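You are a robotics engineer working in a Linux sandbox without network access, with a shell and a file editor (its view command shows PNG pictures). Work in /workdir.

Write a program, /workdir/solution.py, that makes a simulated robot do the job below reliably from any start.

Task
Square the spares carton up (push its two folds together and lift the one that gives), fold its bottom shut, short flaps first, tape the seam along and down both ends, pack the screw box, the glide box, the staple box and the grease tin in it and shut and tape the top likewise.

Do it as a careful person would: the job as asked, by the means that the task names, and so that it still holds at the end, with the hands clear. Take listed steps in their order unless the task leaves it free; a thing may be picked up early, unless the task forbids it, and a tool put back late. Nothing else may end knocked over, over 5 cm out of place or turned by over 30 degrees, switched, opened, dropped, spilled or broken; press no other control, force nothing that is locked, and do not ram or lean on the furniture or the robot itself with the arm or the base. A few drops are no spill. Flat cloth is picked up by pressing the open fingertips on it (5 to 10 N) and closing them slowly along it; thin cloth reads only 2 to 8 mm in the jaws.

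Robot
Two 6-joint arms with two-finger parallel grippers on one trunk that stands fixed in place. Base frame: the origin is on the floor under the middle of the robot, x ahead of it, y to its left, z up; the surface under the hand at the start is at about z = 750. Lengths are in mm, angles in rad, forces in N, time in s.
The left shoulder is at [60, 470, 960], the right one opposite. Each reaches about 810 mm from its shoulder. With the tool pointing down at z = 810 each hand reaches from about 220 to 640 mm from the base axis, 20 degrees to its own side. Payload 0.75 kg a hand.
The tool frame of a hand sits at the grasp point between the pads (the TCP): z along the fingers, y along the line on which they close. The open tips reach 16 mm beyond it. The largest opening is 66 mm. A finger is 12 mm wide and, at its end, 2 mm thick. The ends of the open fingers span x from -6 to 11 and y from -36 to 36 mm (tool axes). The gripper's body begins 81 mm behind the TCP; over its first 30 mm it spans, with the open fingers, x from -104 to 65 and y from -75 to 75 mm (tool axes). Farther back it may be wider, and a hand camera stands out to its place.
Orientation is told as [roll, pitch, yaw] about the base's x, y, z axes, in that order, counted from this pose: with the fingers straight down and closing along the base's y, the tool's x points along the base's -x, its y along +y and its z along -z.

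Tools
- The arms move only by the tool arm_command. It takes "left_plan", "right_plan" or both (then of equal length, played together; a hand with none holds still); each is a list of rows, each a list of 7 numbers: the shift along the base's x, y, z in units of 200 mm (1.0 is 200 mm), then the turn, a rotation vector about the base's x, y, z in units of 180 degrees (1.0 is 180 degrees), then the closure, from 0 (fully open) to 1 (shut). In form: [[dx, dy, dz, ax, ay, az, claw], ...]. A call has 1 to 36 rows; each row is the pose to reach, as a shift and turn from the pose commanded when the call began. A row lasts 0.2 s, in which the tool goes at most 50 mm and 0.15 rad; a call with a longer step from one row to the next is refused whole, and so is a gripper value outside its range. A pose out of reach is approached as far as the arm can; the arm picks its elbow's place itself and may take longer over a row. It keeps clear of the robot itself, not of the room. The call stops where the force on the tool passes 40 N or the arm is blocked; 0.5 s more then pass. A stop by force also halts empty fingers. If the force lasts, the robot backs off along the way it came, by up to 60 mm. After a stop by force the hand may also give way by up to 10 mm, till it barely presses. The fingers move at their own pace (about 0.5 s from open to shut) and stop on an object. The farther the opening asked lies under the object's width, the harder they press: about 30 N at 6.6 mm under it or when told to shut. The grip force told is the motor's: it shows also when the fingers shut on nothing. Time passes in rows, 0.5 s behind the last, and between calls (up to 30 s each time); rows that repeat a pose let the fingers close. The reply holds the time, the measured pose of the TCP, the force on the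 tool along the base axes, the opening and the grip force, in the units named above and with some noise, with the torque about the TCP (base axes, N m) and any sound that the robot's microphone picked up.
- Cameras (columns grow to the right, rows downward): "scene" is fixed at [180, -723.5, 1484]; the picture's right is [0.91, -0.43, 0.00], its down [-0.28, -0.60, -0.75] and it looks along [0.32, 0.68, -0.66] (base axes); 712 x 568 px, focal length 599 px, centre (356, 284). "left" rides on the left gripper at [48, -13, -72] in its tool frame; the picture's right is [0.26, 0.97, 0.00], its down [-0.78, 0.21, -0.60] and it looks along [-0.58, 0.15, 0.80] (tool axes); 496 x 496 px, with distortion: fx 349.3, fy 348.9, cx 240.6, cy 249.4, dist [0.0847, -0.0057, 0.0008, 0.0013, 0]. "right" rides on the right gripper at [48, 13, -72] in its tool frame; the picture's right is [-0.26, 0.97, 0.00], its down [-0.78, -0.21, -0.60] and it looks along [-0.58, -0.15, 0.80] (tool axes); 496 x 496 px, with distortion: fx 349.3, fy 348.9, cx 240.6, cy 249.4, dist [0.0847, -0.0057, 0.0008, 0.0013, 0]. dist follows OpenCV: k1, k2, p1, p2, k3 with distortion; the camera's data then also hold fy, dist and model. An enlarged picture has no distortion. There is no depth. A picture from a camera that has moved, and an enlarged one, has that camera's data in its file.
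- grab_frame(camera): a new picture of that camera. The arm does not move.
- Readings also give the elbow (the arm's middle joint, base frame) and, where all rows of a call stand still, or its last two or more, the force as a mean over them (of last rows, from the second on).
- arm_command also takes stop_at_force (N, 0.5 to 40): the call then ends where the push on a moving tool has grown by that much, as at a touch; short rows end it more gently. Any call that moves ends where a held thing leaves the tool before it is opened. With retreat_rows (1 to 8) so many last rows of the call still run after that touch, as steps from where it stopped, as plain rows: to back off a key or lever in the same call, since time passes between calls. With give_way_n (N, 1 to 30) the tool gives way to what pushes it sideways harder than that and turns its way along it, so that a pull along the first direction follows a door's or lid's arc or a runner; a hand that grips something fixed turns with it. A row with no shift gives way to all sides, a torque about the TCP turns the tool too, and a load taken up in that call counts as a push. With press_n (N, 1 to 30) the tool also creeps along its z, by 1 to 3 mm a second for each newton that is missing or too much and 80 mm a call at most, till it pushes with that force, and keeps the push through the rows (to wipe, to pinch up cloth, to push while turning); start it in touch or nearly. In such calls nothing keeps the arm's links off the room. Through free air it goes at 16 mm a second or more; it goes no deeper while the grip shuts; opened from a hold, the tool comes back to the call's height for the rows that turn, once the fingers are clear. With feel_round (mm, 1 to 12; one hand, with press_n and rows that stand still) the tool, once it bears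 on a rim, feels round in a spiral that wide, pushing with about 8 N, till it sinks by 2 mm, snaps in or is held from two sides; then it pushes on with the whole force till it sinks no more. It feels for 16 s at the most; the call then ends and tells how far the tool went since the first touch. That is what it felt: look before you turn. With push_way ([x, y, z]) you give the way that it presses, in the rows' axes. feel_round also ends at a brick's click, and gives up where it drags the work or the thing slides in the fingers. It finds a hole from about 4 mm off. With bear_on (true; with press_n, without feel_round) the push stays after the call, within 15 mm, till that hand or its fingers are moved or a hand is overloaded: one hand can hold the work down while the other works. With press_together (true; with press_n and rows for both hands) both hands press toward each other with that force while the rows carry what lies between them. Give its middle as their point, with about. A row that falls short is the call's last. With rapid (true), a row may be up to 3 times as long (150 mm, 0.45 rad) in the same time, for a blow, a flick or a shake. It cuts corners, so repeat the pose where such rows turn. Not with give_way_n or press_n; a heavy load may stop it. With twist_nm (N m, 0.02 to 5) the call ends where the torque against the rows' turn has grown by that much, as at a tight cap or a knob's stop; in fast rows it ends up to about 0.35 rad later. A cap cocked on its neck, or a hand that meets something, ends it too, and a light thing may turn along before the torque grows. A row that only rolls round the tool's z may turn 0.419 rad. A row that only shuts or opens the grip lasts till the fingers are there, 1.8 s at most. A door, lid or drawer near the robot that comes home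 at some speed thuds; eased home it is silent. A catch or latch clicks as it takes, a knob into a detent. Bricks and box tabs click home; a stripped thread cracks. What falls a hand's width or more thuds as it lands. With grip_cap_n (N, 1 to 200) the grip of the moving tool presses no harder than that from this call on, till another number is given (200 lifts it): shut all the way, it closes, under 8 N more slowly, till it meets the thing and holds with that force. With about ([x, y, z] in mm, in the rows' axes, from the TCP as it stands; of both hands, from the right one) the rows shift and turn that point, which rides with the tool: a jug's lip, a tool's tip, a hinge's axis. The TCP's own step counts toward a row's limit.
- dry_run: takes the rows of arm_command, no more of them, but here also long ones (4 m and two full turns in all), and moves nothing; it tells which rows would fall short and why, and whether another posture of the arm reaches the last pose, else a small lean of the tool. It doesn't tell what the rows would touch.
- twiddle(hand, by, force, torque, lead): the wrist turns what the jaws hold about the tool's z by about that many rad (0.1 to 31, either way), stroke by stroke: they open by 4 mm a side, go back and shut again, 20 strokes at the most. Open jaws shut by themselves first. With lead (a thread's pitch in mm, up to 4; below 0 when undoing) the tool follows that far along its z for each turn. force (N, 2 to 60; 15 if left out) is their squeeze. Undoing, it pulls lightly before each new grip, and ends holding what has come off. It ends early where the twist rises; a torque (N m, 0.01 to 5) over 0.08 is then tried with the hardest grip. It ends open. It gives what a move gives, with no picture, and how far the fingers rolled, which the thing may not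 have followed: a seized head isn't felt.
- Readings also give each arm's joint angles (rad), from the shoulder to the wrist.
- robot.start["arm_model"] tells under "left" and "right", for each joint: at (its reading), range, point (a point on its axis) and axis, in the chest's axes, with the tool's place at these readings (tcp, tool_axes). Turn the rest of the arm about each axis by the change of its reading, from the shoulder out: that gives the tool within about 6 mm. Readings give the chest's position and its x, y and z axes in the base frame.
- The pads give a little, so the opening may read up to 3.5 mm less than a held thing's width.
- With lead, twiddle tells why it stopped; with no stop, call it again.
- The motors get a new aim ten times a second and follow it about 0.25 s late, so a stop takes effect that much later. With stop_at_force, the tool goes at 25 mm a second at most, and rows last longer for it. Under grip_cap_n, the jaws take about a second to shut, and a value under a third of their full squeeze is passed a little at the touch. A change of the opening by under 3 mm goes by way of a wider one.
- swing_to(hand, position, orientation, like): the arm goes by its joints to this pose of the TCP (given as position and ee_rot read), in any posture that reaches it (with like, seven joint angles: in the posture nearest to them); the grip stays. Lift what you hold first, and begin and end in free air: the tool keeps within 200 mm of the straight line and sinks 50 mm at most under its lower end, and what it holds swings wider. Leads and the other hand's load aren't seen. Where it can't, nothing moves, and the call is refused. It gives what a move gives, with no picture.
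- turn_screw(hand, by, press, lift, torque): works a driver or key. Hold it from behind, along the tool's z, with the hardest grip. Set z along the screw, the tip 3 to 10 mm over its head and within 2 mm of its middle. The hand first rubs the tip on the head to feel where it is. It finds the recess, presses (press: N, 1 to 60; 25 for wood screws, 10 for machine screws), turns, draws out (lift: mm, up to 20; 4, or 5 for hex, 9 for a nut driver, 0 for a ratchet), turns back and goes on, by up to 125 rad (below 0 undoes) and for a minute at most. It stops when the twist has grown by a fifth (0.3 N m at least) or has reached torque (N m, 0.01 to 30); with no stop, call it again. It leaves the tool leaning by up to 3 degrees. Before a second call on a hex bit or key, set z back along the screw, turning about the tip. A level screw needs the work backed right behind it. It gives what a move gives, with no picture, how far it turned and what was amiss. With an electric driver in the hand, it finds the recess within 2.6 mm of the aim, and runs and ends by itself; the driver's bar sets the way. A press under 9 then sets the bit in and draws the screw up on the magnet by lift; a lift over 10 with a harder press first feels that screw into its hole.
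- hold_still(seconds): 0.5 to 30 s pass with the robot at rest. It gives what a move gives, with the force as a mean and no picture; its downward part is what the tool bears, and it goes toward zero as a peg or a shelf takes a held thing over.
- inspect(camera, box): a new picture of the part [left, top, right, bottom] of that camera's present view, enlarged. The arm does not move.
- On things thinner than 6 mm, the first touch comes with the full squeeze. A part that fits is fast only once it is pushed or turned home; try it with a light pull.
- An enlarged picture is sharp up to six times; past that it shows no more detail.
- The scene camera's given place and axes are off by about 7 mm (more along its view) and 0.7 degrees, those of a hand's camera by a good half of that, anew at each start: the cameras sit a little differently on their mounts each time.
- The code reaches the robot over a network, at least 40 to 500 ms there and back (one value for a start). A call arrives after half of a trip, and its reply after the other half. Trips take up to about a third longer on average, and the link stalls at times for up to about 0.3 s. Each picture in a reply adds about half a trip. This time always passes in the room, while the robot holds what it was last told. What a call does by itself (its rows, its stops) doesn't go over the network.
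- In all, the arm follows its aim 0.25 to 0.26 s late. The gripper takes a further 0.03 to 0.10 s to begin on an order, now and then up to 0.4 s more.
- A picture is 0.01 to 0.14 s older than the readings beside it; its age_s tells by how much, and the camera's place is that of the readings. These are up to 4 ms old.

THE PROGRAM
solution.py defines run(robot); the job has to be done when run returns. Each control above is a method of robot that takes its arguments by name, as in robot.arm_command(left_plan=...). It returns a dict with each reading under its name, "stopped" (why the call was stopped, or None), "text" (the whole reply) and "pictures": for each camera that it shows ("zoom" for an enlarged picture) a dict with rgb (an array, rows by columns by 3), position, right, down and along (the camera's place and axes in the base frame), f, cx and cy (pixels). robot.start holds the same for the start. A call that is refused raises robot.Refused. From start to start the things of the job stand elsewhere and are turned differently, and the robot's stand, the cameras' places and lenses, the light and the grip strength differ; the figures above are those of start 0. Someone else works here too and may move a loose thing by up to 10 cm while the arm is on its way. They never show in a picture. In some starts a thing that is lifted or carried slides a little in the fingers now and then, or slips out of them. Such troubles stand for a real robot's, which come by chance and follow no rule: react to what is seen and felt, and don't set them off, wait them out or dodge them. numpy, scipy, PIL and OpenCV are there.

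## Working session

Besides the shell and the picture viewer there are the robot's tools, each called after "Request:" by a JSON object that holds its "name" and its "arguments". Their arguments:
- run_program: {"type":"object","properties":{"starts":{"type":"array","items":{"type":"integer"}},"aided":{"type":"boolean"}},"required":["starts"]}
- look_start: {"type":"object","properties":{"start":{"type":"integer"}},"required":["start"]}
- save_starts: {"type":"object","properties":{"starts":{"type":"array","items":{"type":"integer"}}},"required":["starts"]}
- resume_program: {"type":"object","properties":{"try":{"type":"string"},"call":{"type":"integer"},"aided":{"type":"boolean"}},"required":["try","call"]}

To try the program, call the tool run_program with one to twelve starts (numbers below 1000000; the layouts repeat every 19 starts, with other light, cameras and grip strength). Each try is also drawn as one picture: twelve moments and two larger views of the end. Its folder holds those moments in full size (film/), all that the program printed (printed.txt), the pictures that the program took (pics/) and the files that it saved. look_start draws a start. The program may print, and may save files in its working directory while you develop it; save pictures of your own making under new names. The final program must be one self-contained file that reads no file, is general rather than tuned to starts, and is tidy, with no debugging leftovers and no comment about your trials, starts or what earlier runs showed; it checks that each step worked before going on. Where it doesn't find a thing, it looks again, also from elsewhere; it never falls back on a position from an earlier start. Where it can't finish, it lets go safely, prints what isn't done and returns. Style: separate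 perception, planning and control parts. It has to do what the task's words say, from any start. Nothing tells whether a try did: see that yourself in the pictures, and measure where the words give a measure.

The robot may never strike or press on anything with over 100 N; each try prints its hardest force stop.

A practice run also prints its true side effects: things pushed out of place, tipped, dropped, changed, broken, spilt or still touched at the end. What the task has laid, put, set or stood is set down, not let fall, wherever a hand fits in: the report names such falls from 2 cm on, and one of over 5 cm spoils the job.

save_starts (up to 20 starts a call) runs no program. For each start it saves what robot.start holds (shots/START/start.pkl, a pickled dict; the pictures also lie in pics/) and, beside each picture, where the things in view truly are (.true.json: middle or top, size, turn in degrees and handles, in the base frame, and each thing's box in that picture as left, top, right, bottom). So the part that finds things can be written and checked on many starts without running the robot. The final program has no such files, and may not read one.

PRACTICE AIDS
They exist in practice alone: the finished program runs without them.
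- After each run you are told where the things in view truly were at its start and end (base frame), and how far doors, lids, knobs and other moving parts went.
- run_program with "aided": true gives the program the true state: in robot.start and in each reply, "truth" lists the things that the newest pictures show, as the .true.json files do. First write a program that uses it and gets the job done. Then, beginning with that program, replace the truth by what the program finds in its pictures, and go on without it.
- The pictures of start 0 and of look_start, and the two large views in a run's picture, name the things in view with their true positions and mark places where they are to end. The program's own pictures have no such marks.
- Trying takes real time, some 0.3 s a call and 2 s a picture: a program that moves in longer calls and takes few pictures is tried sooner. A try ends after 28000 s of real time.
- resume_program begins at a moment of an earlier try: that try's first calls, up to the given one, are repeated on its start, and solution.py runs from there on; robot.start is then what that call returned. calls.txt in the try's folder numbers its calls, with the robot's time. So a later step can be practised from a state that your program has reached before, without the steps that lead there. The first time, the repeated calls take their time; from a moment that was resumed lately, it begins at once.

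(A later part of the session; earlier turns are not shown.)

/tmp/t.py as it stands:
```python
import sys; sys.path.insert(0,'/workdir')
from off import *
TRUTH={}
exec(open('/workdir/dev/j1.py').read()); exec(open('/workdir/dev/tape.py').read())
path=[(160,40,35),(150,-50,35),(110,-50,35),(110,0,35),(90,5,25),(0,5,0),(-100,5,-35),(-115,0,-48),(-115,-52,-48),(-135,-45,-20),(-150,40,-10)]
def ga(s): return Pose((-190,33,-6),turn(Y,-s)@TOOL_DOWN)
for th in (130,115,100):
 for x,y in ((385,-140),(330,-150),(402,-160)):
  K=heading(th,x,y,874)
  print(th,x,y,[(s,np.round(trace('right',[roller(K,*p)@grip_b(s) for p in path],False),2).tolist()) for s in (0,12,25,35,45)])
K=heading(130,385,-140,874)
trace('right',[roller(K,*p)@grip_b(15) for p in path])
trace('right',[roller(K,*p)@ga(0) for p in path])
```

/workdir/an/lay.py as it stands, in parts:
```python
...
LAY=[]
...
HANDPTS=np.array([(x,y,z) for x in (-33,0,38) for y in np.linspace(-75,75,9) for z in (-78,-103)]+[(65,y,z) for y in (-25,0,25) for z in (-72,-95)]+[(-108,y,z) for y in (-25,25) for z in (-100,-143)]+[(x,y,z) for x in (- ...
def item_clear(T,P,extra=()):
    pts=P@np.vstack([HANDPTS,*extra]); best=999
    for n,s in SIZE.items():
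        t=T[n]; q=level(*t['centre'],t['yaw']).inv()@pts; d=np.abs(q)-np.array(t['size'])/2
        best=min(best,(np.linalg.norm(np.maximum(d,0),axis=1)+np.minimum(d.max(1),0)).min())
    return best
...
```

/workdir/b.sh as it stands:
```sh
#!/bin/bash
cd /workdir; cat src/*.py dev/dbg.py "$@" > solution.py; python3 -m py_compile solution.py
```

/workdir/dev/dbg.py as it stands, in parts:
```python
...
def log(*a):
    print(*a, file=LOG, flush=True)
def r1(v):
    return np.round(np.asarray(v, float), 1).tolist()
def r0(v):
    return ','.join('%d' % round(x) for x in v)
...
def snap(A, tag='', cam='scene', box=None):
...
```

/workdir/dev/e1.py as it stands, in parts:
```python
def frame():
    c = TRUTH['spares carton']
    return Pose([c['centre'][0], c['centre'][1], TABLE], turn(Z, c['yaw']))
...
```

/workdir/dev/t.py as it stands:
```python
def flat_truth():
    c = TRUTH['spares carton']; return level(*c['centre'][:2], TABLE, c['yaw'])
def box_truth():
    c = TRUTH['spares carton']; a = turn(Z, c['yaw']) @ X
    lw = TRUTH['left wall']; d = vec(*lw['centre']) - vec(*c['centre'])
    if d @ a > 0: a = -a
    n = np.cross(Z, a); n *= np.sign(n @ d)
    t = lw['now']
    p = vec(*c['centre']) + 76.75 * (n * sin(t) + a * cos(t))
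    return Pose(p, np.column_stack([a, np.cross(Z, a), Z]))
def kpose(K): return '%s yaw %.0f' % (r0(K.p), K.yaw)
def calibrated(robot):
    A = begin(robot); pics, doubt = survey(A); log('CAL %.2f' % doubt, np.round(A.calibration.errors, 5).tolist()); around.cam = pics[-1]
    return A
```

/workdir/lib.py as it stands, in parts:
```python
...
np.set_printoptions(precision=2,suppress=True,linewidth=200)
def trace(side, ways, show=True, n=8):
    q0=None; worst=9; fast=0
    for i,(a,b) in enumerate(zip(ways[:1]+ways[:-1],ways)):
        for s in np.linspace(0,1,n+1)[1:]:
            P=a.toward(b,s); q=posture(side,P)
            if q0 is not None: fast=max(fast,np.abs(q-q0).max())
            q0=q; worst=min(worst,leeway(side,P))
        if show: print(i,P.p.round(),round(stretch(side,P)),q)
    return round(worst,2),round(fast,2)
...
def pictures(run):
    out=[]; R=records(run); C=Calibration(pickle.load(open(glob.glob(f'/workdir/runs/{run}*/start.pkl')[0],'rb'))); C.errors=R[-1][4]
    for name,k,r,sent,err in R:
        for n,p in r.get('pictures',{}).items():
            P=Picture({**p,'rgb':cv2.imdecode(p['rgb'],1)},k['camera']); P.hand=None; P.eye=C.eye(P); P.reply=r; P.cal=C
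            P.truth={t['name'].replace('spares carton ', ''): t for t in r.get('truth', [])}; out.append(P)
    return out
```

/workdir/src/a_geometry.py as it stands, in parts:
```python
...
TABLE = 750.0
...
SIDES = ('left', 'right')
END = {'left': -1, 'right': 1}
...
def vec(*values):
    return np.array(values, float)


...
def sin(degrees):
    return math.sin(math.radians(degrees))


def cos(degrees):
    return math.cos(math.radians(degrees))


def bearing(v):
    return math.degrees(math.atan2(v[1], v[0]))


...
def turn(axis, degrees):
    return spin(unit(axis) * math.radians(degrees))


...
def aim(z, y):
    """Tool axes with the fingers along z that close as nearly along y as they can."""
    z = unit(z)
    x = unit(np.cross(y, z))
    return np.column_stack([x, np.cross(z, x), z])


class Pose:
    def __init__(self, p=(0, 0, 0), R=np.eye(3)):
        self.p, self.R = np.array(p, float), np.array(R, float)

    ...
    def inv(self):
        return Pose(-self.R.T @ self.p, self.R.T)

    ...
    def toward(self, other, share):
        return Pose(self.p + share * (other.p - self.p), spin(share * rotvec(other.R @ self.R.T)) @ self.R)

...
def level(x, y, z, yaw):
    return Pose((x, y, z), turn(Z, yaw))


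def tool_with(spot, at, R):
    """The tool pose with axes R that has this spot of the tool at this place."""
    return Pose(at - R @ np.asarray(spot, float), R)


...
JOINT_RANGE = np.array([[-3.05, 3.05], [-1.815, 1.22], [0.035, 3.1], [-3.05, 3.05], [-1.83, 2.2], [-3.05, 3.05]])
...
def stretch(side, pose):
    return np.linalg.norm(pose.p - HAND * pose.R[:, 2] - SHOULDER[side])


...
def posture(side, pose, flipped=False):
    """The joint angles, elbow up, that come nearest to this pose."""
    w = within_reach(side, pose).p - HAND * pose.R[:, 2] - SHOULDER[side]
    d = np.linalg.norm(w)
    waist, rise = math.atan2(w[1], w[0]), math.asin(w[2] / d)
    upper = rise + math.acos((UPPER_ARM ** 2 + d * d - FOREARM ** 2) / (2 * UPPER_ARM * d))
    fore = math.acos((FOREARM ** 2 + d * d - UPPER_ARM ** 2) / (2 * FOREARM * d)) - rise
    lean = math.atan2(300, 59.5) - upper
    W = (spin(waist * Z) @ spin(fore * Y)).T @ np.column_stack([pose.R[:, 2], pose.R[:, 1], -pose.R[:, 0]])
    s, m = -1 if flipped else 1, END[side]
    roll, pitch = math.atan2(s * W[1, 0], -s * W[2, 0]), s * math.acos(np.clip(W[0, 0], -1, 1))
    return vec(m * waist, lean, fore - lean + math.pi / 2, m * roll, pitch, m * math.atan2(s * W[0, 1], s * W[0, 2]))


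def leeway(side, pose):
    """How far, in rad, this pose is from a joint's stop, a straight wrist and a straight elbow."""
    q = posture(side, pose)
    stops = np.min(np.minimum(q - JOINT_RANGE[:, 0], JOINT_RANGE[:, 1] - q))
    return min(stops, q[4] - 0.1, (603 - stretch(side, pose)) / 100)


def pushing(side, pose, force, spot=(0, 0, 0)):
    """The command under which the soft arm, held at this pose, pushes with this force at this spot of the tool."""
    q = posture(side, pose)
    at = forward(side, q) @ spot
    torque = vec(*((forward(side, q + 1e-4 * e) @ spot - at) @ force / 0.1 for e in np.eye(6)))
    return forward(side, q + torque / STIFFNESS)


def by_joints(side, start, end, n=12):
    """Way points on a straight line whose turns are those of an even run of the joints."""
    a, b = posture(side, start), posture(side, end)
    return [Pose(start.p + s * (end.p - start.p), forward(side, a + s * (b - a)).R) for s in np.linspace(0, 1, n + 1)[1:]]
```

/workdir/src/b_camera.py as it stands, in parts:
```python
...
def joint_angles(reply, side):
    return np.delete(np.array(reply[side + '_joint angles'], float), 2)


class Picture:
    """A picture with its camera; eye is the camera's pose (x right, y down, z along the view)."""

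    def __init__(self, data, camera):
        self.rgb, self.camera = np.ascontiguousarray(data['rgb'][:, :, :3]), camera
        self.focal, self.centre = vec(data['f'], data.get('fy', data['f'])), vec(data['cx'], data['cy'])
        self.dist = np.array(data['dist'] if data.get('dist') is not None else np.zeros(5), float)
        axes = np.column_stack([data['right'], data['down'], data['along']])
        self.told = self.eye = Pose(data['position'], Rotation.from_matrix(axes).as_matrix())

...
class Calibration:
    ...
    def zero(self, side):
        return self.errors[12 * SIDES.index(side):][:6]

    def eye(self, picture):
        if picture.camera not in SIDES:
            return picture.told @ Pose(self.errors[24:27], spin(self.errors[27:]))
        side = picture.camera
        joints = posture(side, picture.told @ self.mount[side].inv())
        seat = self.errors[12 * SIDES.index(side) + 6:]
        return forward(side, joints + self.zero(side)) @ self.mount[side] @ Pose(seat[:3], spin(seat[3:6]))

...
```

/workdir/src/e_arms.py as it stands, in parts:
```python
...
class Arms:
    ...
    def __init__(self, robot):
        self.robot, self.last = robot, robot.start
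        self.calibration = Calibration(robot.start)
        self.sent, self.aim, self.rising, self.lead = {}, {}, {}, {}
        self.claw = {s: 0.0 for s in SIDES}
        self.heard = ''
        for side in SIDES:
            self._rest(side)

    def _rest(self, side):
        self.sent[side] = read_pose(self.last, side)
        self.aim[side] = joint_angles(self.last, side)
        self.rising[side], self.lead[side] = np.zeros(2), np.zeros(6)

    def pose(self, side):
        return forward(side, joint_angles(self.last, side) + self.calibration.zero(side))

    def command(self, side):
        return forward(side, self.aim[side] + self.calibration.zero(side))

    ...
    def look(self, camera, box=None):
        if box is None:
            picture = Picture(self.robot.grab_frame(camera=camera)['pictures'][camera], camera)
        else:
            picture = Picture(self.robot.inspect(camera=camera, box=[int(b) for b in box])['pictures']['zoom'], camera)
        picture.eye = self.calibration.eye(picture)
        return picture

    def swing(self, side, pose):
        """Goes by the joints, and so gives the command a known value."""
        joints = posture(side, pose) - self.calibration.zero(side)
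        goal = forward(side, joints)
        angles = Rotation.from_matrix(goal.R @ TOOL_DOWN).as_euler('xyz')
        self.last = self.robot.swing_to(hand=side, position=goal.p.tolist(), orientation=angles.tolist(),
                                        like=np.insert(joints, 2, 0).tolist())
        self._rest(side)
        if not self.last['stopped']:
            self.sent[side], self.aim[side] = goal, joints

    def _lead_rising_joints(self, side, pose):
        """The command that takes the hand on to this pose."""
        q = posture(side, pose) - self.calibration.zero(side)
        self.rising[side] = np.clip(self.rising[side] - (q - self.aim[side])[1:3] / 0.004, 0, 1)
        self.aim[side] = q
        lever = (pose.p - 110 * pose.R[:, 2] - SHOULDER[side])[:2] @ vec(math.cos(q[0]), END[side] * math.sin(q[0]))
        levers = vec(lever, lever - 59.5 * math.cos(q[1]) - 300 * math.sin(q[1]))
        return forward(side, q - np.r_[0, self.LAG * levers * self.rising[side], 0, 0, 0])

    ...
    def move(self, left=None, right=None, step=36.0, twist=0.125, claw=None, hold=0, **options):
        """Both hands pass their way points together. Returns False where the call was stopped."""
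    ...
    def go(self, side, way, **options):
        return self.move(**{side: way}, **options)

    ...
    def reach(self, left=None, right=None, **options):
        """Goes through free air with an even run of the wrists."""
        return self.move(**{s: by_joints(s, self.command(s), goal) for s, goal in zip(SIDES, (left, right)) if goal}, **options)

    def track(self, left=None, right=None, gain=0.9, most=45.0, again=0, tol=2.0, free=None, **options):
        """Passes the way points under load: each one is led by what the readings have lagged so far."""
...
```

```bash
cd /workdir && cat > an/roll.py <<'EOF'
exec(open('/workdir/an/lay.py').read().split("if __name__")[0])
def clasp(K, side, gap, psi, lam=45):
    inward = -END[side] * K.R[:, 0]
    out = K.R @ vec(0, sin(psi), cos(psi))
    return tool_with((9, 0, 16), K.p - gap * inward, aim(inward * cos(lam) - out * sin(lam), np.cross(inward,out)))
for lam in (40,45):
  print('lam',lam)
  for n,T in enumerate(LAY):
    c=T['spares carton']; K=level(*c['centre'][:2],828,c['yaw'])
    P=[clasp(K,s,113.5,-45,lam) for s in SIDES]; Q=clasp(K,'left',135,-45,lam)
    print(n,[round(leeway(s,p),2) for s,p in zip(SIDES,P)],round(min(item_clear(T,P[0]),item_clear(T,Q))),end=' | ')
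  print()
  for nm,K in (('400,-130',level(400,-130,874,-90)),('400,-130 lie',level(400,-130,828,-90)),('400,-130 up',level(400,-130,798,-90)),('330,-100',level(330,-100,874,-90)),('work 402',level(402,-150,874,-50)),('work 330',level(330,-150,874,-50)),('work 390 -200',level(390,-200,874,-50)),('up 402',level(402,-150,798,-50)),('up 330',level(330,-150,798,-50))):
    for psi in ((-45,0,45) if K.yaw<-80 else (0,)):
        s=''
        for side in SIDES:
            P=clasp(K,side,113,psi,lam); s+=' %s lee %.2f q=%s low=%d'%(side[0],leeway(side,P),posture(side,P),(P@HANDPTS)[:,2].min())
        print(nm,psi,s)
EOF
python3 an/roll.py
```

```text
lam 40
0 [np.float64(0.38), np.float64(0.6)] 13 | 1 [np.float64(0.25), np.float64(0.73)] 18 | 2 [np.float64(0.34), np.float64(0.11)] 6 | 3 [np.float64(-0.02), np.float64(0.52)] 5 | 4 [np.float64(0.38), np.float64(0.49)] 18 | 5 [np.float64(0.48), np.float64(0.64)] 8 | 6 [np.float64(0.17), np.float64(0.72)] -2 | 7 [np.float64(0.22), np.float64(0.46)] 30 | 8 [np.float64(0.16), np.float64(0.59)] 1 | 9 [np.float64(0.18), np.float64(0.18)] 19 | 10 [np.float64(0.18), np.float64(0.28)] 15 | 11 [np.float64(0.18), np.float64(0.53)] 1 | 12 [np.float64(0.59), np.float64(0.08)] 36 | 13 [np.float64(0.06), np.float64(0.7)] 39 | 14 [np.float64(0.18), np.float64(0.18)] 19 | 15 [np.float64(-0.04), np.float64(0.5)] 11 | 16 [np.float64(0.38), np.float64(0.66)] 12 | 17 [np.float64(0.13), np.float64(0.59)] 13 | 18 [np.float64(0.47), np.float64(0.18)] 78 | 
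400,-130 -45  l lee 0.22 q=[ 0.91  0.52  1.89  2.83  0.38 -0.69] low=840 r lee 0.62 q=[ 0.22  0.23  2.48  2.08  0.83 -0.49] low=840
400,-130 0  l lee 0.55 q=[0.75 0.59 1.58 1.17 0.65 1.45] low=858 r lee 0.87 q=[0.16 0.3  2.12 1.15 0.97 0.92] low=858
400,-130 45  l lee 0.34 q=[0.63 0.88 1.16 1.18 1.28 2.09] low=840 r lee 0.62 q=[0.13 0.6  1.73 0.96 1.51 1.65] low=840
400,-130 lie -45  l lee 0.15 q=[ 0.91  0.64  1.88  2.9   0.49 -0.76] low=794 r lee 0.64 q=[ 0.22  0.41  2.46  2.2   0.93 -0.68] low=794
400,-130 lie 0  l lee 0.52 q=[0.75 0.69 1.59 1.31 0.62 1.28] low=812 r lee 0.80 q=[0.16 0.42 2.13 1.25 0.92 0.76] low=812
400,-130 lie 45  l lee 0.25 q=[0.63 0.97 1.15 1.2  1.25 2.01] low=794 r lee 0.51 q=[0.13 0.71 1.72 0.97 1.46 1.56] low=794
400,-130 up -45  l lee 0.13 q=[ 0.91  0.72  1.87  2.92  0.55 -0.79] low=764 r lee 0.66 q=[ 0.22  0.54  2.44  2.26  0.99 -0.78] low=764
400,-130 up 0  l lee 0.47 q=[0.75 0.75 1.59 1.4  0.61 1.18] low=782 r lee 0.71 q=[0.16 0.51 2.12 1.31 0.9  0.66] low=782
400,-130 up 45  l lee 0.18 q=[0.63 1.04 1.13 1.22 1.24 1.97] low=764 r lee 0.43 q=[0.13 0.79 1.7  0.97 1.42 1.52] low=764
330,-100 -45  l lee -0.06 q=[ 1.02  0.39  2.16  3.11  0.5  -0.9 ] low=840 r lee 0.42 q=[ 0.45  0.13  2.68  2.41  0.83 -0.67] low=840
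330,-100 0  l lee 0.46 q=[0.81 0.41 1.91 1.41 0.56 1.22] low=858 r lee 0.75 q=[0.31 0.16 2.35 1.31 0.86 0.85] low=858
330,-100 45  l lee 0.56 q=[0.67 0.66 1.6  1.27 1.18 1.88] low=840 r lee 0.76 q=[0.23 0.46 2.01 1.05 1.38 1.57] low=840
work 402 0  l lee 0.15 q=[ 1.19  0.51  1.73 -1.37  0.25 -1.57] low=858 r lee 0.41 q=[0.19 0.81 1.16 0.74 1.66 0.94] low=858
work 330 0  l lee 0.27 q=[ 1.36  0.46  1.83 -1.46  0.37 -1.36] low=858 r lee 0.63 q=[0.22 0.59 1.58 0.75 1.5  0.83] low=858
work 390 -200 0  l lee 0.23 q=[ 1.26  0.63  1.52 -1.08  0.33 -1.84] low=858 r lee 0.48 q=[0.1  0.74 1.29 0.69 1.67 0.84] low=858
up 402 0  l lee 0.17 q=[ 1.19  0.68  1.74 -2.04  0.27 -0.87] low=782 r lee 0.27 q=[0.19 0.95 1.17 0.73 1.55 0.84] low=782
up 330 0  l lee 0.29 q=[ 1.36  0.64  1.84 -1.93  0.39 -0.85] low=782 r lee 0.47 q=[0.22 0.75 1.59 0.77 1.37 0.71] low=782
lam 45
0 [np.float64(0.27), np.float64(0.46)] 21 | 1 [np.float64(0.01), np.float64(0.69)] 28 | 2 [np.float64(0.19), np.float64(-0.06)] 16 | 3 [np.float64(0.04), np.float64(0.47)] 14 | 4 [np.float64(0.27), np.float64(0.41)] 28 | 5 [np.float64(0.37), np.float64(0.51)] 22 | 6 [np.float64(0.02), np.float64(0.68)] 5 | 7 [np.float64(0.11), np.float64(0.42)] 39 | 8 [np.float64(-0.07), np.float64(0.56)] 7 | 9 [np.float64(0.01), np.float64(0.01)] 26 | 10 [np.float64(0.01), np.float64(0.12)] 22 | 11 [np.float64(-0.01), np.float64(0.45)] 7 | 12 [np.float64(0.49), np.float64(-0.09)] 43 | 13 [np.float64(-0.03), np.float64(0.63)] 47 | 14 [np.float64(0.01), np.float64(0.01)] 31 | 15 [np.float64(0.23), np.float64(0.46)] 19 | 16 [np.float64(0.22), np.float64(0.54)] 19 | 17 [np.float64(-0.07), np.float64(0.55)] 19 | 18 [np.float64(0.36), np.float64(0.02)] 78 | 
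400,-130 -45  l lee -0.06 q=[ 0.95  0.5   1.87  3.11  0.28 -0.93] low=846 r lee 0.60 q=[ 0.28  0.18  2.5   2.18  0.72 -0.51] low=846
400,-130 0  l lee 0.56 q=[0.77 0.59 1.53 0.97 0.66 1.65] low=873 r lee 0.83 q=[0.2  0.27 2.1  1.05 0.93 1.04] low=873
400,-130 45  l lee 0.30 q=[0.64 0.92 1.05 1.09 1.36 2.19] low=846 r lee 0.61 q=[0.15 0.61 1.67 0.89 1.54 1.7 ] low=846
400,-130 lie -45  l lee -0.07 q=[ 0.95  0.62  1.87  3.12  0.4  -0.94] low=800 r lee 0.61 q=[ 0.28  0.36  2.49  2.33  0.84 -0.72] low=800
400,-130 lie 0  l lee 0.51 q=[0.77 0.68 1.55 1.09 0.61 1.5 ] low=827 r lee 0.76 q=[0.2  0.39 2.12 1.15 0.86 0.88] low=827
400,-130 lie 45  l lee 0.21 q=[0.64 1.01 1.04 1.11 1.32 2.11] low=800 r lee 0.51 q=[0.15 0.71 1.67 0.89 1.48 1.63] low=800
400,-130 up -45  l lee -0.07 q=[ 0.95  0.7   1.86  3.12  0.46 -0.94] low=770 r lee 0.62 q=[ 0.28  0.49  2.48  2.39  0.91 -0.82] low=770
400,-130 up 0  l lee 0.48 q=[0.77 0.74 1.55 1.18 0.58 1.4 ] low=797 r lee 0.73 q=[0.2  0.47 2.12 1.22 0.83 0.77] low=797
400,-130 up 45  l lee 0.15 q=[0.64 1.07 1.02 1.12 1.3  2.07] low=770 r lee 0.43 q=[0.15 0.79 1.65 0.9  1.44 1.58] low=770
330,-100 -45  l lee 0.14 q=[ 1.06  0.37  2.14 -2.91  0.42 -1.11] low=846 r lee 0.41 q=[ 0.53  0.07  2.69  2.56  0.71 -0.71] low=846
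330,-100 0  l lee 0.44 q=[0.83 0.4  1.87 1.16 0.54 1.47] low=873 r lee 0.70 q=[0.35 0.12 2.33 1.19 0.8  1.  ] low=873
330,-100 45  l lee 0.54 q=[0.67 0.68 1.52 1.16 1.23 1.98] low=846 r lee 0.76 q=[0.26 0.46 1.95 0.97 1.4  1.64] low=846
work 402 0  l lee 0.19 q=[ 1.18  0.51  1.67 -0.85  0.29 -2.09] low=873 r lee 0.45 q=[0.21 0.77 1.19 0.68 1.61 0.96] low=873
work 330 0  l lee 0.27 q=[ 1.34  0.45  1.77 -1.07  0.37 -1.75] low=873 r lee 0.67 q=[0.25 0.55 1.6  0.7  1.44 0.86] low=873
work 390 -200 0  l lee 0.30 q=[ 1.25  0.63  1.45 -0.72  0.4  -2.19] low=873 r lee 0.52 q=[0.12 0.7  1.32 0.64 1.61 0.86] low=873
up 402 0  l lee 0.12 q=[ 1.18  0.67  1.69 -1.49  0.22 -1.43] low=797 r lee 0.32 q=[0.21 0.9  1.21 0.68 1.49 0.86] low=797
up 330 0  l lee 0.23 q=[ 1.34  0.62  1.79 -1.58  0.33 -1.22] low=797 r lee 0.51 q=[0.25 0.71 1.62 0.72 1.31 0.75] low=797
```

```bash
cd /workdir && python3 - <<'EOF'
import re
p='src/a_geometry.py'; s=open(p).read()
s=s.replace('''def leeway(side, pose):
    """How far, in rad, this pose is from a joint's stop, a straight wrist and a straight elbow."""
    q = posture(side, pose)
    stops = np.min(np.minimum(q - JOINT_RANGE[:, 0], JOINT_RANGE[:, 1] - q))
    return min(stops, q[4] - 0.1, (603 - stretch(side, pose)) / 100)''','''def leeway(side, pose, flipped=False):
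    """How far, in rad, this pose is from a joint's stop, a straight wrist and a straight elbow."""
    q = posture(side, pose, flipped)
    stops = np.min(np.minimum(q - JOINT_RANGE[:, 0], JOINT_RANGE[:, 1] - q))
    return min(stops, abs(q[4]) - 0.1, (603 - stretch(side, pose)) / 100)''')
s=s.replace('''def by_joints(side, start, end, n=12):''','''def by_joints(side, start, end, flipped=False, n=12):''')
s=s.replace("a, b = posture(side, start), posture(side, end)","a, b = posture(side, start, flipped), posture(side, end, flipped)")
s=s.replace('''    """The joint angles, elbow up, that come nearest to this pose."""''','''    """The joint angles, elbow up, that come nearest to this pose; a flipped wrist is bent the other way."""''')
open(p,'w').write(s)
p='src/b_camera.py'; s=open(p).read()
s=s.replace("def __init__(self, data, camera):\n        self.rgb, self.camera = np.ascontiguousarray(data['rgb'][:, :, :3]), camera","def __init__(self, data, camera, flipped=False):\n        self.rgb, self.camera, self.flipped = np.ascontiguousarray(data['rgb'][:, :, :3]), camera, flipped")
s=s.replace("joints = posture(side, picture.told @ self.mount[side].inv())","joints = posture(side, picture.told @ self.mount[side].inv(), picture.flipped)")
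open(p,'w').write(s)
p='src/e_arms.py'; s=open(p).read()
s=s.replace("self.sent, self.aim, self.rising, self.lead = {}, {}, {}, {}","self.sent, self.aim, self.rising, self.lead, self.flipped = {}, {}, {}, {}, {}")
s=s.replace("        self.rising[side], self.lead[side] = np.zeros(2), np.zeros(6)\n","        self.rising[side], self.lead[side], self.flipped[side] = np.zeros(2), np.zeros(6), self.aim[side][4] < 0\n")
s=s.replace('''        if box is None:
            picture = Picture(self.robot.grab_frame(camera=camera)['pictures'][camera], camera)
        else:
            picture = Picture(self.robot.inspect(camera=camera, box=[int(b) for b in box])['pictures']['zoom'], camera)
''','''        if box is None:
            data = self.robot.grab_frame(camera=camera)['pictures'][camera]
        else:
            data = self.robot.inspect(camera=camera, box=[int(b) for b in box])['pictures']['zoom']
        picture = Picture(data, camera, self.flipped.get(camera, False))
''')
s=s.replace("def swing(self, side, pose):","def swing(self, side, pose, flipped=False):").replace("joints = posture(side, pose) - self.calibration.zero(side)\n        goal","joints = posture(side, pose, flipped) - self.calibration.zero(side)\n        goal")
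s=s.replace("q = posture(side, pose) - self.calibration.zero(side)\n        self.rising","q = posture(side, pose, self.flipped[side]) - self.calibration.zero(side)\n        self.rising")
s=s.replace("return self.move(**{s: by_joints(s, self.command(s), goal) for s, goal in zip(SIDES, (left, right)) if goal}, **options)","goals = {s: goal for s, goal in zip(SIDES, (left, right)) if goal}\n        return self.move(**{s: by_joints(s, self.command(s), goal, self.flipped[s]) for s, goal in goals.items()}, **options)")
open(p,'w').write(s)
p='lib.py'; s=open(p).read()
s=s.replace("def trace(side, ways, show=True, n=8):","def trace(side, ways, show=True, n=8, flipped=False):").replace("q=posture(side,P)","q=posture(side,P,flipped)").replace("leeway(side,P))","leeway(side,P,flipped))")
s=s.replace("for name,k,r,sent,err in R:\n","flip={}\n    for name,k,r,sent,err in R:\n        if 'left_joint angles' in r: flip={s:joint_angles(r,s)[4]<0 for s in SIDES}\n").replace("},k['camera']);","},k['camera'],flip.get(k['camera'],False));")
open(p,'w').write(s)
EOF
cat > an/roll.py <<'EOF'
exec(open('/workdir/an/lay.py').read().split("if __name__")[0])
def clasp(K, side, gap, psi, lam=45):
    inward = -END[side] * K.R[:, 0]
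    out = K.R @ vec(0, sin(psi), cos(psi))
    return tool_with((-3, 0, 16), K.p - gap * inward, aim(inward * cos(lam) - out * sin(lam), np.cross(out,inward)))
for lam in (35,):
  print('lam',lam)
  for n,T in enumerate(LAY):
    c=T['spares carton']; K=level(*c['centre'][:2],828+25,c['yaw'])
    P=[clasp(K,s,113.5,-45,lam) for s in SIDES]; Q=clasp(K,'left',135,-45,lam)
    print(n,r'%.2f %.2f'%tuple(leeway(s,p,True) for s,p in zip(SIDES,P)),round(min(item_clear(T,P[0]),item_clear(T,Q))),end=' | ')
  print()
  for nm,K in (('400,-130',level(400,-130,874,-90)),('425,-130 up',level(425,-130,798,-90)),('330,-100',level(330,-100,874,-90)),('380,-150 -70',level(380,-150,874,-70)),('380,-150 -60',level(380,-150,874,-60)),('work 402',level(402,-150,874,-50)),('work 330',level(330,-150,874,-50)),('work 390 -200',level(390,-200,874,-50)),('up 402',level(402,-150,798,-50)),('up 330',level(330,-150,798,-50))):
    for psi in ((-45,0,45) if K.yaw<-80 else (-25,0,)):
        s=''
        for side in SIDES:
            P=clasp(K,side,113,psi,lam); s+=' %s lee %.2f q=%s low=%d'%(side[0],leeway(side,P,True),posture(side,P,True),(P@HANDPTS)[:,2].min())
        print(nm,psi,s)
EOF
python3 an/roll.py
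```

```text
lam 35
0 0.46 0.61 45 | 1 0.36 0.74 67 | 2 0.62 0.68 35 | 3 0.54 0.53 48 | 4 0.45 0.50 51 | 5 0.54 0.73 24 | 6 0.25 0.74 8 | 7 0.28 0.47 58 | 8 0.41 0.60 20 | 9 0.64 0.64 67 | 10 0.62 0.48 27 | 11 0.51 0.53 20 | 12 0.65 0.59 73 | 13 0.50 0.74 91 | 14 0.64 0.64 38 | 15 0.39 0.52 24 | 16 0.55 0.75 27 | 17 0.51 0.60 32 | 18 0.50 0.42 105 | 
400,-130 -45  l lee 0.38 q=[ 0.88  0.54  1.9  -0.47 -0.48 -0.56] low=835 r lee 0.65 q=[ 0.19  0.27  2.45 -1.14 -0.93 -0.47] low=835
400,-130 0  l lee 0.57 q=[ 0.74  0.6   1.61 -1.79 -0.67  1.28] low=868 r lee 0.80 q=[ 0.14  0.32  2.12 -1.9  -1.03  0.83] low=868
400,-130 45  l lee 0.36 q=[ 0.63  0.86  1.24 -1.87 -1.23  2.02] low=835 r lee 0.33 q=[ 0.11  0.6   1.77 -2.1  -1.5   1.61] low=835
425,-130 up -45  l lee 0.45 q=[ 0.84  0.77  1.79 -0.45 -0.61 -0.62] low=759 r lee 0.63 q=[ 0.17  0.59  2.33 -1.04 -1.03 -0.67] low=759
425,-130 up 0  l lee 0.41 q=[ 0.7   0.81  1.51 -1.67 -0.68  1.1 ] low=792 r lee 0.64 q=[ 0.13  0.58  2.02 -1.81 -0.99  0.65] low=792
425,-130 up 45  l lee 0.13 q=[ 0.6   1.09  1.05 -1.86 -1.24  1.96] low=759 r lee 0.37 q=[ 0.11  0.84  1.61 -2.1  -1.46  1.53] low=759
330,-100 -45  l lee 0.49 q=[ 0.99  0.4   2.17 -0.21 -0.59 -0.76] low=835 r lee 0.44 q=[ 0.4   0.17  2.66 -0.83 -0.93 -0.64] low=835
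330,-100 0  l lee 0.51 q=[ 0.8   0.42  1.94 -1.54 -0.61  1.03] low=868 r lee 0.74 q=[ 0.28  0.18  2.36 -1.74 -0.92  0.74] low=868
330,-100 45  l lee 0.56 q=[ 0.66  0.66  1.65 -1.76 -1.15  1.8 ] low=835 r lee 0.46 q=[ 0.22  0.46  2.05 -2.01 -1.37  1.51] low=835
380,-150 -70 -25  l lee 0.19 q=[ 1.13  0.48  1.88  0.62 -0.29 -1.01] low=858 r lee 0.67 q=[ 0.08  0.42  2.01 -1.94 -1.16  0.28] low=858
380,-150 -70 0  l lee 0.12 q=[ 1.    0.48  1.84 -0.96 -0.22  0.82] low=868 r lee 0.50 q=[ 0.11  0.51  1.79 -2.18 -1.33  0.85] low=868
380,-150 -60 -25  l lee 0.35 q=[ 1.25  0.51  1.83  1.21 -0.45 -1.43] low=858 r lee 0.53 q=[ 0.1   0.53  1.79 -2.07 -1.3   0.34] low=858
380,-150 -60 0  l lee 0.06 q=[ 1.13  0.47  1.86  0.44 -0.16 -0.38] low=868 r lee 0.34 q=[ 0.14  0.63  1.55 -2.27 -1.49  0.87] low=868
work 402 -25  l lee 0.50 q=[ 1.31  0.59  1.68  1.54 -0.6  -1.63] low=858 r lee 0.34 q=[ 0.13  0.72  1.43 -2.17 -1.49  0.43] low=858
work 402 0  l lee 0.18 q=[ 1.2   0.51  1.77  1.29 -0.28 -1.09] low=868 r lee 0.12 q=[ 0.18  0.84  1.14 -2.34 -1.71  0.93] low=868
work 330 -25  l lee 0.62 q=[ 1.47  0.55  1.75  1.61 -0.72 -1.58] low=858 r lee 0.45 q=[ 0.15  0.53  1.79 -2.14 -1.38  0.29] low=858
work 330 0  l lee 0.31 q=[ 1.37  0.46  1.87  1.37 -0.41 -1.05] low=868 r lee 0.28 q=[ 0.21  0.62  1.57 -2.33 -1.55  0.8 ] low=868
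work 390 -200 -25  l lee 0.51 q=[ 1.36  0.71  1.45  1.73 -0.65 -1.82] low=858 r lee 0.30 q=[ 0.03  0.67  1.51 -2.23 -1.53  0.34] low=858
work 390 -200 0  l lee 0.22 q=[ 1.26  0.63  1.56  1.67 -0.32 -1.45] low=868 r lee 0.10 q=[ 0.09  0.78  1.27 -2.39 -1.73  0.83] low=868
up 402 -25  l lee 0.46 q=[ 1.31  0.76  1.67  1.31 -0.62 -1.34] low=782 r lee 0.34 q=[ 0.13  0.88  1.41 -2.16 -1.4   0.3 ] low=782
up 402 0  l lee 0.27 q=[ 1.2   0.69  1.77  0.82 -0.37 -0.6 ] low=792 r lee 0.22 q=[ 0.18  0.98  1.14 -2.35 -1.61  0.83] low=792
up 330 -25  l lee 0.49 q=[ 1.47  0.73  1.74  1.42 -0.73 -1.32] low=782 r lee 0.50 q=[ 0.15  0.72  1.78 -2.1  -1.28  0.14] low=782
up 330 0  l lee 0.38 q=[ 1.37  0.65  1.86  1.   -0.48 -0.65] low=792 r lee 0.39 q=[ 0.21  0.78  1.57 -2.32 -1.44  0.69] low=792
```

```bash
cd /workdir && cat > src/f_plan.py <<'EOF'
# ======================================================================================
# Planning: hand poses for each step
# ======================================================================================

HAND_POINTS = np.array([(x, y, z) for x in (-33, 0, 38) for y in np.linspace(-75, 75, 9) for z in (-78, -103)]
                       + [(65, y, z) for y in (-25, 0, 25) for z in (-72, -95)]
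                       + [(-108, y, z) for y in (-25, 25) for z in (-100, -143)]
                       + [(x, y, z) for x in (-35, 35) for y in (-35, 35) for z in (-140, -200, -240)], float)


def clearance(pose, things, points=HAND_POINTS):
    """How far the hand's body keeps from these things."""
    gaps = [np.abs(thing.pose.inv() @ (pose @ points)) - thing.size / 2 for thing in things]
    return min([(np.linalg.norm(np.maximum(d, 0), axis=1) + np.minimum(d.max(1), 0)).min() for d in gaps], default=99)


class Folds:
    """The two fingertips at the folds of the flat carton, whose frame lies under the middle of its front wall.

    The shut left hand leans away from its fold. The open right hand pushes with its far finger, and has the
    near one over the carton."""

    LEFT, RIGHT = -110.0, 260.0
    RIGHT_TIP = vec(3, -33, 16)

    def __init__(self, flat, things):
        self.flat, self.along, self.across = flat, flat.R[:, 0], flat.R[:, 1]

        def cost(choice):
            self.lean, self.swing, self.line = choice
            pose = self.left(self.LEFT - 8, 2)
            return (400 * max(0, 0.1 - leeway('left', pose)) + max(0, 12 - clearance(pose, things))
                    + 0.2 * self.lean + 0.1 * self.swing - 0.03 * self.line)

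        choices = [(lean, swing, line) for lean in (20, 24, 28, 32) for swing in (0, 12, 25) for line in (0, -15, -30)]
        self.lean, self.swing, self.line = min(choices, key=cost)

    @property
    def left_tip(self):
        return vec(9 if self.swing else 3, -2, 16)

    def left(self, a, z, more_lean=0):
        R = turn(Z, self.swing) @ turn(self.across, -self.lean - more_lean) @ aim(-Z, -self.along)
        return tool_with(self.left_tip, self.flat @ (a, self.line, z), R)

    def right(self, a, z, lean=22):
        return tool_with(self.RIGHT_TIP, self.flat @ (a, self.line, z), turn(self.across, lean) @ aim(-Z, -self.along))

    def corner(self, angle, push, rise, lean):
        """The right fingertip near the upper right corner when the end walls stand at this angle."""
        return self.right(112 + WIDTH * cos(angle) - push, WIDTH * sin(angle) + rise, lean)

    def span(self, left, right):
        """The line from the left fingertip to the right one, in the carton's axes."""
        return (right @ self.RIGHT_TIP - left @ self.left_tip) @ self.flat.R


class Clasp:
    """Both open hands with their fingertips on the end walls. Poses are in the carton's frame."""

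    EDGE = vec(-3, 0, 16)

    def __init__(self, lean, slant, rise=0):
        self.lean, self.rise = lean, rise
        self.outward = vec(0, sin(slant), cos(slant))

    def hand(self, side, gap=0):
        inward = -END[side] * X
        R = aim(inward * cos(self.lean) - self.outward * sin(self.lean), np.cross(self.outward, inward))
        return tool_with(self.EDGE, self.rise * Z - (LENGTH / 2 + CARD + gap) * inward, R)

    def hands(self, carton, gap=0):
        return [carton @ self.hand(side, gap) for side in SIDES]

    def pressing(self, carton, force):
        return [pushing(side, carton @ self.hand(side), -END[side] * force * carton.R[:, 0], self.EDGE) for side in SIDES]


def carrying_way(start, goal, roll, height):
    """The carton's poses on its way up, over and down. Rolling brings its near side to the top."""
    def at(share, z):
        pose = start.toward(goal, share)
        return Pose((*pose.p[:2], z), pose.R @ turn(X, -roll * share))

    return ([at(0, z) for z in np.linspace(start.p[2], height, 5)[1:]] + [at(s, height) for s in np.linspace(0, 1, 13)[1:]],
            [at(1, z) for z in np.linspace(height, goal.p[2], 5)[1:]])


EOF
cat > src/c_things.py <<'EOF'
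# ======================================================================================
# Perception: the things of the job
# ======================================================================================

LENGTH, WIDTH, CARD = 220.0, 150.0, 3.5
MIDDLE = {'lying': 828.5, 'on flaps': 874.0, 'upright': 799.0}


class Thing:
    def __init__(self, name, pose, size):
        self.name, self.pose, self.size = name, pose, np.array(size, float)


EOF
cat > src/g_job.py <<'EOF'
# ======================================================================================
# Control: the steps of the job
# ======================================================================================

class Job:
    def __init__(self, arms, sight):
        self.arms, self.sight = arms, sight

    def together(self, way, **options):
        """Moves both hands through these pairs of poses."""
        return self.arms.move(*zip(*way), **options)

    def lift_fold(self, folds, higher):
        """Pushes the folds together and lifts the right one. Tells whether the carton has begun to open."""
        arms, push = self.arms, 13.0
        low_left, low_right = 3.5 + higher, 9 + higher
        arms.reach(folds.left(folds.LEFT - 14, 150), folds.right(folds.RIGHT + 14, 150), claw={'left': 1, 'right': 0})
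        arms.move(folds.left(folds.LEFT - 12, 20), folds.right(folds.RIGHT + 12, 20), step=25)
        arms.track(folds.left(folds.LEFT - 7, low_left), folds.right(folds.RIGHT + 7, low_right), again=3, tol=0.9, gain=0.7, step=5)
        left, right = arms.command('left') + 7 * folds.along, arms.command('right') - 7 * folds.along

        def pair(force, rise=0.0):
            shorter = WIDTH - math.sqrt(WIDTH ** 2 - rise ** 2)
            return (pushing('left', left, force * folds.along, folds.left_tip),
                    pushing('right', right + rise * Z - shorter * folds.along, -force * folds.along, folds.RIGHT_TIP))

        arms.move(left, right, step=3)
        self.together([pair(force) for force in np.linspace(0, push, 7)], step=8, hold=2)
        flat = folds.span(arms.pose('left'), arms.pose('right'))
        self.together([pair(push, rise) for rise in (3, 6, 9, 12, 16, 22, 30)]
                      + [pair(push - rise / 16 + 2, rise) for rise in range(38, 90, 8)], step=9, hold=1)
        lifted = folds.span(arms.pose('left'), arms.pose('right')) - flat
        expected = math.sqrt(max(WIDTH ** 2 - lifted[2] ** 2, 0)) - WIDTH
        log('flat', r1(flat), 'lifted', r1(lifted), 'expected %.1f' % expected)
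        return abs(lifted[0] - expected) < 8

    def overbend(self, folds):
        """Takes the end walls far past square, since they spring back."""
        arms = self.arms
        self.together([(folds.left(folds.LEFT + 8, 4, (d - 35) / 4), folds.corner(d, 8, 7 - (d - 35) / 8, 22 - (d - 35) / 3.2))
                       for d in range(40, 80, 5)], step=10)
        arms.go('right', folds.corner(78, 8, -16, 9), step=10, hold=1)
        arms.go('left', [folds.left(folds.LEFT - 20, 40, 10), folds.left(folds.LEFT - 150, 230, 10)])
        arms.go('right', [folds.corner(d, 4, -16 + max(0, d - 110) / 5, 9) for d in range(85, 140, 5)], step=10, hold=2)
        arms.go('right', [folds.corner(d, 0, 145 - d, 9) for d in range(135, 85, -9)], step=14)

    def carry(self, start, goal, clasp, roll=0):
        """Clasps the carton by its end walls and sets it down elsewhere, or rolled over by a quarter."""
        arms, force, flipped = self.arms, 12.0, bool(roll)
        for side, pose in zip(SIDES, clasp.hands(start, 50)):
            arms.swing(side, pose + 110 * Z, flipped)
        self.together([[pose + 40 * Z for pose in clasp.hands(start, 30)], clasp.hands(start, 18)], claw={'left': 0, 'right': 0})
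        arms.track(*clasp.hands(start, 8), again=1, step=10); tips(arms, start, 'near')
        self.together([clasp.pressing(start, f) for f in np.linspace(0, force, 6)], step=8, hold=1); tips(arms, start, 'pressed')
        over, down = carrying_way(start, goal, roll, TABLE + 168 if roll else start.p[2] + 15)
        self.together([clasp.pressing(pose, force) for pose in over], step=24, twist=0.09); tips(arms, over[-1], 'over')
        self.together([clasp.pressing(pose, force) for pose in down], step=12, hold=1); tips(arms, down[-1], 'down')
        self.together([clasp.pressing(down[-1], f) for f in np.linspace(force, 0, 4)] + [clasp.hands(down[-1], 25)], step=10)
        self.together([[pose + 110 * Z for pose in clasp.hands(down[-1], 50)]])


EOF
cat >> dev/t.py <<'EOF'
def tips(A, K, tag):
    log('   ', tag, 't=%.0f' % A.last['t'], [r0(K.inv() @ (A.pose(s) @ vec(-3, 0, 16))) for s in SIDES], [r0(A.force(s) @ K.R) for s in SIDES])
def things_truth():
    return [Thing(n, level(*TRUTH[n]['centre'], TRUTH[n]['yaw']), TRUTH[n]['size']) for n in ('screw box', 'glide box', 'staple box', 'grease tin') if n in TRUTH]
def tube_truth(A):
    snap(A, 'look')
    c, l = vec(*TRUTH['spares carton']['centre']), TRUTH['left wall']
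    p = (c + vec(*TRUTH['back wall']['centre'])) / 2
    a = vec(*TRUTH['right wall']['centre']) - vec(*l['centre'])
    K = level(*p, bearing(a)); log('   tube', kpose(K), 'wall', l['now'], 'tilt', TRUTH['spares carton']['tilt'])
    return K
EOF
cat > dev/x1.py <<'EOF'
def run(robot):
    A = calibrated(robot); J = Job(A, None); C = flat_truth(); log(kpose(C))
    for higher in (0, 2, -1.5):
        F = Folds(flat_truth(), things_truth()); log(F.lean, F.swing, F.line)
        ok = J.lift_fold(F, higher); snap(A, 'lift')
        if ok: break
        A.move(F.left(-135, 100), F.right(290, 120)); snap(A, 'fail')
    else: return
    J.overbend(F); K = tube_truth(A)
    xc = np.clip(C.p[0] - 15, 335, 415)
    J.carry(K, level(xc, min(K.p[1], -120) if K.p[1] > -150 else K.p[1], 874, -90), Clasp(35, -45, 28), 90); K = tube_truth(A)
    W = level(np.clip(C.p[0] - 30, 330, 402), -150, 874, -50)
    J.carry(K, W, Clasp(55, 0)); K = tube_truth(A); log('want', kpose(W))
EOF
./b.sh dev/t.py dev/x1.py
```

```text
(no output)
```

Request:
{"name": "run_program", "arguments": {"starts": [3,6], "aided": true}}

```text
start 3: the program ran to its end; ended at 195 s after 90 calls; force stops 1, the hardest at 43 N; side effects: none; picture: runs/054_start3/film.png
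truly, at the start (base frame, mm): spares carton middle [350.0, -94.0, 752.0], turned -89.0 degrees; screw box middle [411.0, 369.0, 771.0], turned -161.0 degrees; spares carton inside top [308.0, -95.0, 828.0], turned -89.0 degrees; glide box middle [358.0, 240.0, 781.0], turned -161.0 degrees; staple box middle [324.0, 336.0, 768.0], turned -161.0 degrees; grease tin middle [445.0, 270.0, 774.0], turned -161.0 degrees; spares carton left bottom flap middle [267.0, -61.0, 758.0], turned to 0.0 degrees (shut 90.0, open 0.0); spares carton left wall middle [349.0, -59.0, 758.0], turned to 2.0 degrees (shut 90.0, open 0.0); spares carton front bottom flap middle [264.0, -96.0, 752.0], turned to 0.0 degrees (shut 90.0, open 0.0); picking tray middle [384.0, 304.0, 757.0], turned -161.0 degrees; spares carton left top flap middle [431.0, -57.0, 758.0], turned to 0.0 degrees (shut 90.0, open 0.0); spares carton front top flap middle [436.0, -92.0, 752.0], turned to 0.0 degrees (shut 90.0, open 0.0); spares carton back bottom flap middle [268.0, -246.0, 761.0], turned to 0.0 degrees (shut 90.0, open 0.0); spares carton back wall middle [354.0, -244.0, 761.0], turned to 178.0 degrees (shut 90.0, open 0.0); spares carton right bottom flap middle [272.0, -281.0, 754.0], turned to -0.0 degrees (shut 90.0, open 0.0); spares carton right wall middle [355.0, -279.0, 754.0], turned to 2.0 degrees (shut 90.0, open 0.0)
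truly, at the end (base frame, mm): spares carton middle [356.0, -10.0, 752.0], turned -97.0 degrees; screw box middle [411.0, 369.0, 771.0], turned -161.0 degrees; spares carton inside top [314.0, -4.0, 828.0], turned -97.0 degrees; glide box middle [358.0, 240.0, 781.0], turned -161.0 degrees; staple box middle [324.0, 336.0, 768.0], turned -161.0 degrees; grease tin middle [445.0, 270.0, 774.0], turned -161.0 degrees; spares carton front bottom flap middle [270.0, 1.0, 752.0], turned to 0.4 degrees (shut 90.0, open 0.0); spares carton right top flap middle [415.0, -203.0, 754.0], turned to 0.0 degrees (shut 90.0, open 0.0); spares carton left bottom flap middle [279.0, 35.0, 758.0], turned to -0.0 degrees (shut 90.0, open 0.0); spares carton back top flap middle [423.0, -169.0, 761.0], turned to 0.3 degrees (shut 90.0, open 0.0); spares carton back bottom flap middle [252.0, -148.0, 761.0], turned to 0.3 degrees (shut 90.0, open 0.0); spares carton right wall middle [333.0, -193.0, 754.0], turned to 2.0 degrees (shut 90.0, open 0.0); spares carton left wall middle [360.0, 25.0, 758.0], turned to 2.0 degrees (shut 90.0, open 0.0); carton leaflet middle [720.0, -210.0, 963.0], turned -90.0 degrees; spares carton back wall middle [337.0, -158.0, 761.0], turned to 178.0 degrees (shut 90.0, open 0.0); spares carton right bottom flap middle [251.0, -183.0, 754.0], turned to 0.1 degrees (shut 90.0, open 0.0)
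truly, parts that move: spares carton left bottom flap turns from 90 (shut) to 0 (open) degrees: 0 at the start, 0 to 0.1 on the way, -0 at the end; spares carton left wall turns from 90 (shut) to 0 (open) degrees: 2 at the start, 2 to 79.2 on the way, 2 at the end; spares carton front bottom flap turns from 90 (shut) to 0 (open) degrees: 0 at the start, 0 to 1.2 on the way, 0.4 at the end; spares carton left top flap turns from 90 (shut) to 0 (open) degrees: 0 at the start, 0 to 0.1 on the way, -0 at the end; spares carton front top flap turns from 90 (shut) to 0 (open) degrees: 0 at the start, 0 to 1.1 on the way, 0.3 at the end; spares carton back bottom flap turns from 90 (shut) to 0 (open) degrees: 0 at the start, 0 to 0.4 on the way, 0.3 at the end; spares carton back wall turns from 90 (shut) to 0 (open) degrees: 178 at the start, 100.8 to 178 on the way, 178 at the end; spares carton right bottom flap turns from 90 (shut) to 0 (open) degrees: -0 at the start, -0.1 to 0.1 on the way, 0.1 at the end

start 6: the program ran to its end; ended at 163 s after 78 calls; force stops 3, the hardest at 54 N; side effects: none; picture: runs/054_start6/film.png
truly, at the start (base frame, mm): spares carton middle [429.0, -200.0, 752.0], turned -90.0 degrees; screw box middle [475.0, 156.0, 771.0], turned 166.0 degrees; spares carton inside top [387.0, -200.0, 828.0], turned -90.0 degrees; glide box middle [361.0, 78.0, 781.0], turned 166.0 degrees; staple box middle [386.0, 177.0, 768.0], turned 166.0 degrees; grease tin middle [450.0, 55.0, 774.0], turned 166.0 degrees; picking tray middle [418.0, 117.0, 757.0], turned 166.0 degrees; spares carton left bottom flap middle [347.0, -165.0, 758.0], turned to 0.0 degrees (shut 90.0, open 0.0); spares carton front bottom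 flap middle [343.0, -200.0, 752.0], turned to 0.0 degrees (shut 90.0, open 0.0); spares carton left wall middle [429.0, -165.0, 758.0], turned to 2.0 degrees (shut 90.0, open 0.0); spares carton back bottom flap middle [343.0, -350.0, 761.0], turned to 0.0 degrees (shut 90.0, open 0.0); spares carton back wall middle [429.0, -350.0, 761.0], turned to 178.0 degrees (shut 90.0, open 0.0); spares carton right bottom flap middle [347.0, -385.0, 754.0], turned to -0.0 degrees (shut 90.0, open 0.0); spares carton left top flap middle [512.0, -165.0, 758.0], turned to 0.0 degrees (shut 90.0, open 0.0); screw middle [636.0, -76.0, 821.0], turned -90.0 degrees; spares carton right wall middle [429.0, -385.0, 754.0], turned to 2.0 degrees (shut 90.0, open 0.0)
truly, at the end (base frame, mm): spares carton middle [426.0, -119.0, 756.0], turned -94.0 degrees; screw box middle [475.0, 156.0, 771.0], turned 166.0 degrees; spares carton inside top [384.0, -119.0, 832.0], turned -94.0 degrees; glide box middle [361.0, 78.0, 781.0], turned 166.0 degrees; staple box middle [386.0, 177.0, 768.0], turned 166.0 degrees; grease tin middle [450.0, 56.0, 774.0], turned 166.0 degrees; spares carton back top flap middle [503.0, -274.0, 759.0], turned to 0.3 degrees (shut 90.0, open 0.0); spares carton right top flap middle [497.0, -308.0, 752.0], turned to 0.1 degrees (shut 90.0, open 0.0); spares carton left bottom flap middle [346.0, -79.0, 763.0], turned to -0.0 degrees (shut 90.0, open 0.0); spares carton back wall middle [417.0, -269.0, 759.0], turned to 178.0 degrees (shut 90.0, open 0.0); spares carton right wall middle [414.0, -304.0, 752.0], turned to 2.0 degrees (shut 90.0, open 0.0); carton leaflet middle [770.0, -310.0, 963.0], turned -90.0 degrees; spares carton front bottom flap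 middle [340.0, -113.0, 756.0], turned to 0.3 degrees (shut 90.0, open 0.0); spares carton left wall middle [428.0, -84.0, 763.0], turned to 2.0 degrees (shut 90.0, open 0.0); spares carton front top flap middle [512.0, -124.0, 756.0], turned to 0.3 degrees (shut 90.0, open 0.0); spares carton back bottom flap middle [330.0, -263.0, 759.0], turned to 0.3 degrees (shut 90.0, open 0.0)
truly, parts that move: spares carton left bottom flap turns from 90 (shut) to 0 (open) degrees: 0 at the start, 0 to 0 on the way, -0 at the end; spares carton front bottom flap turns from 90 (shut) to 0 (open) degrees: 0 at the start, 0 to 0.4 on the way, 0.3 at the end; spares carton left wall turns from 90 (shut) to 0 (open) degrees: 2 at the start, 2 to 77.4 on the way, 2 at the end; spares carton back bottom flap turns from 90 (shut) to 0 (open) degrees: 0 at the start, 0 to 0.3 on the way, 0.3 at the end; spares carton back wall turns from 90 (shut) to 0 (open) degrees: 178 at the start, 102.7 to 178 on the way, 178 at the end; spares carton right bottom flap turns from 90 (shut) to 0 (open) degrees: -0 at the start, -0 to 0.1 on the way, 0.1 at the end; spares carton left top flap turns from 90 (shut) to 0 (open) degrees: 0 at the start, 0 to 0.1 on the way, -0 at the end; spares carton right wall turns from 90 (shut) to 0 (open) degrees: 2 at the start, 2 to 77.3 on the way, 2 at the end
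```

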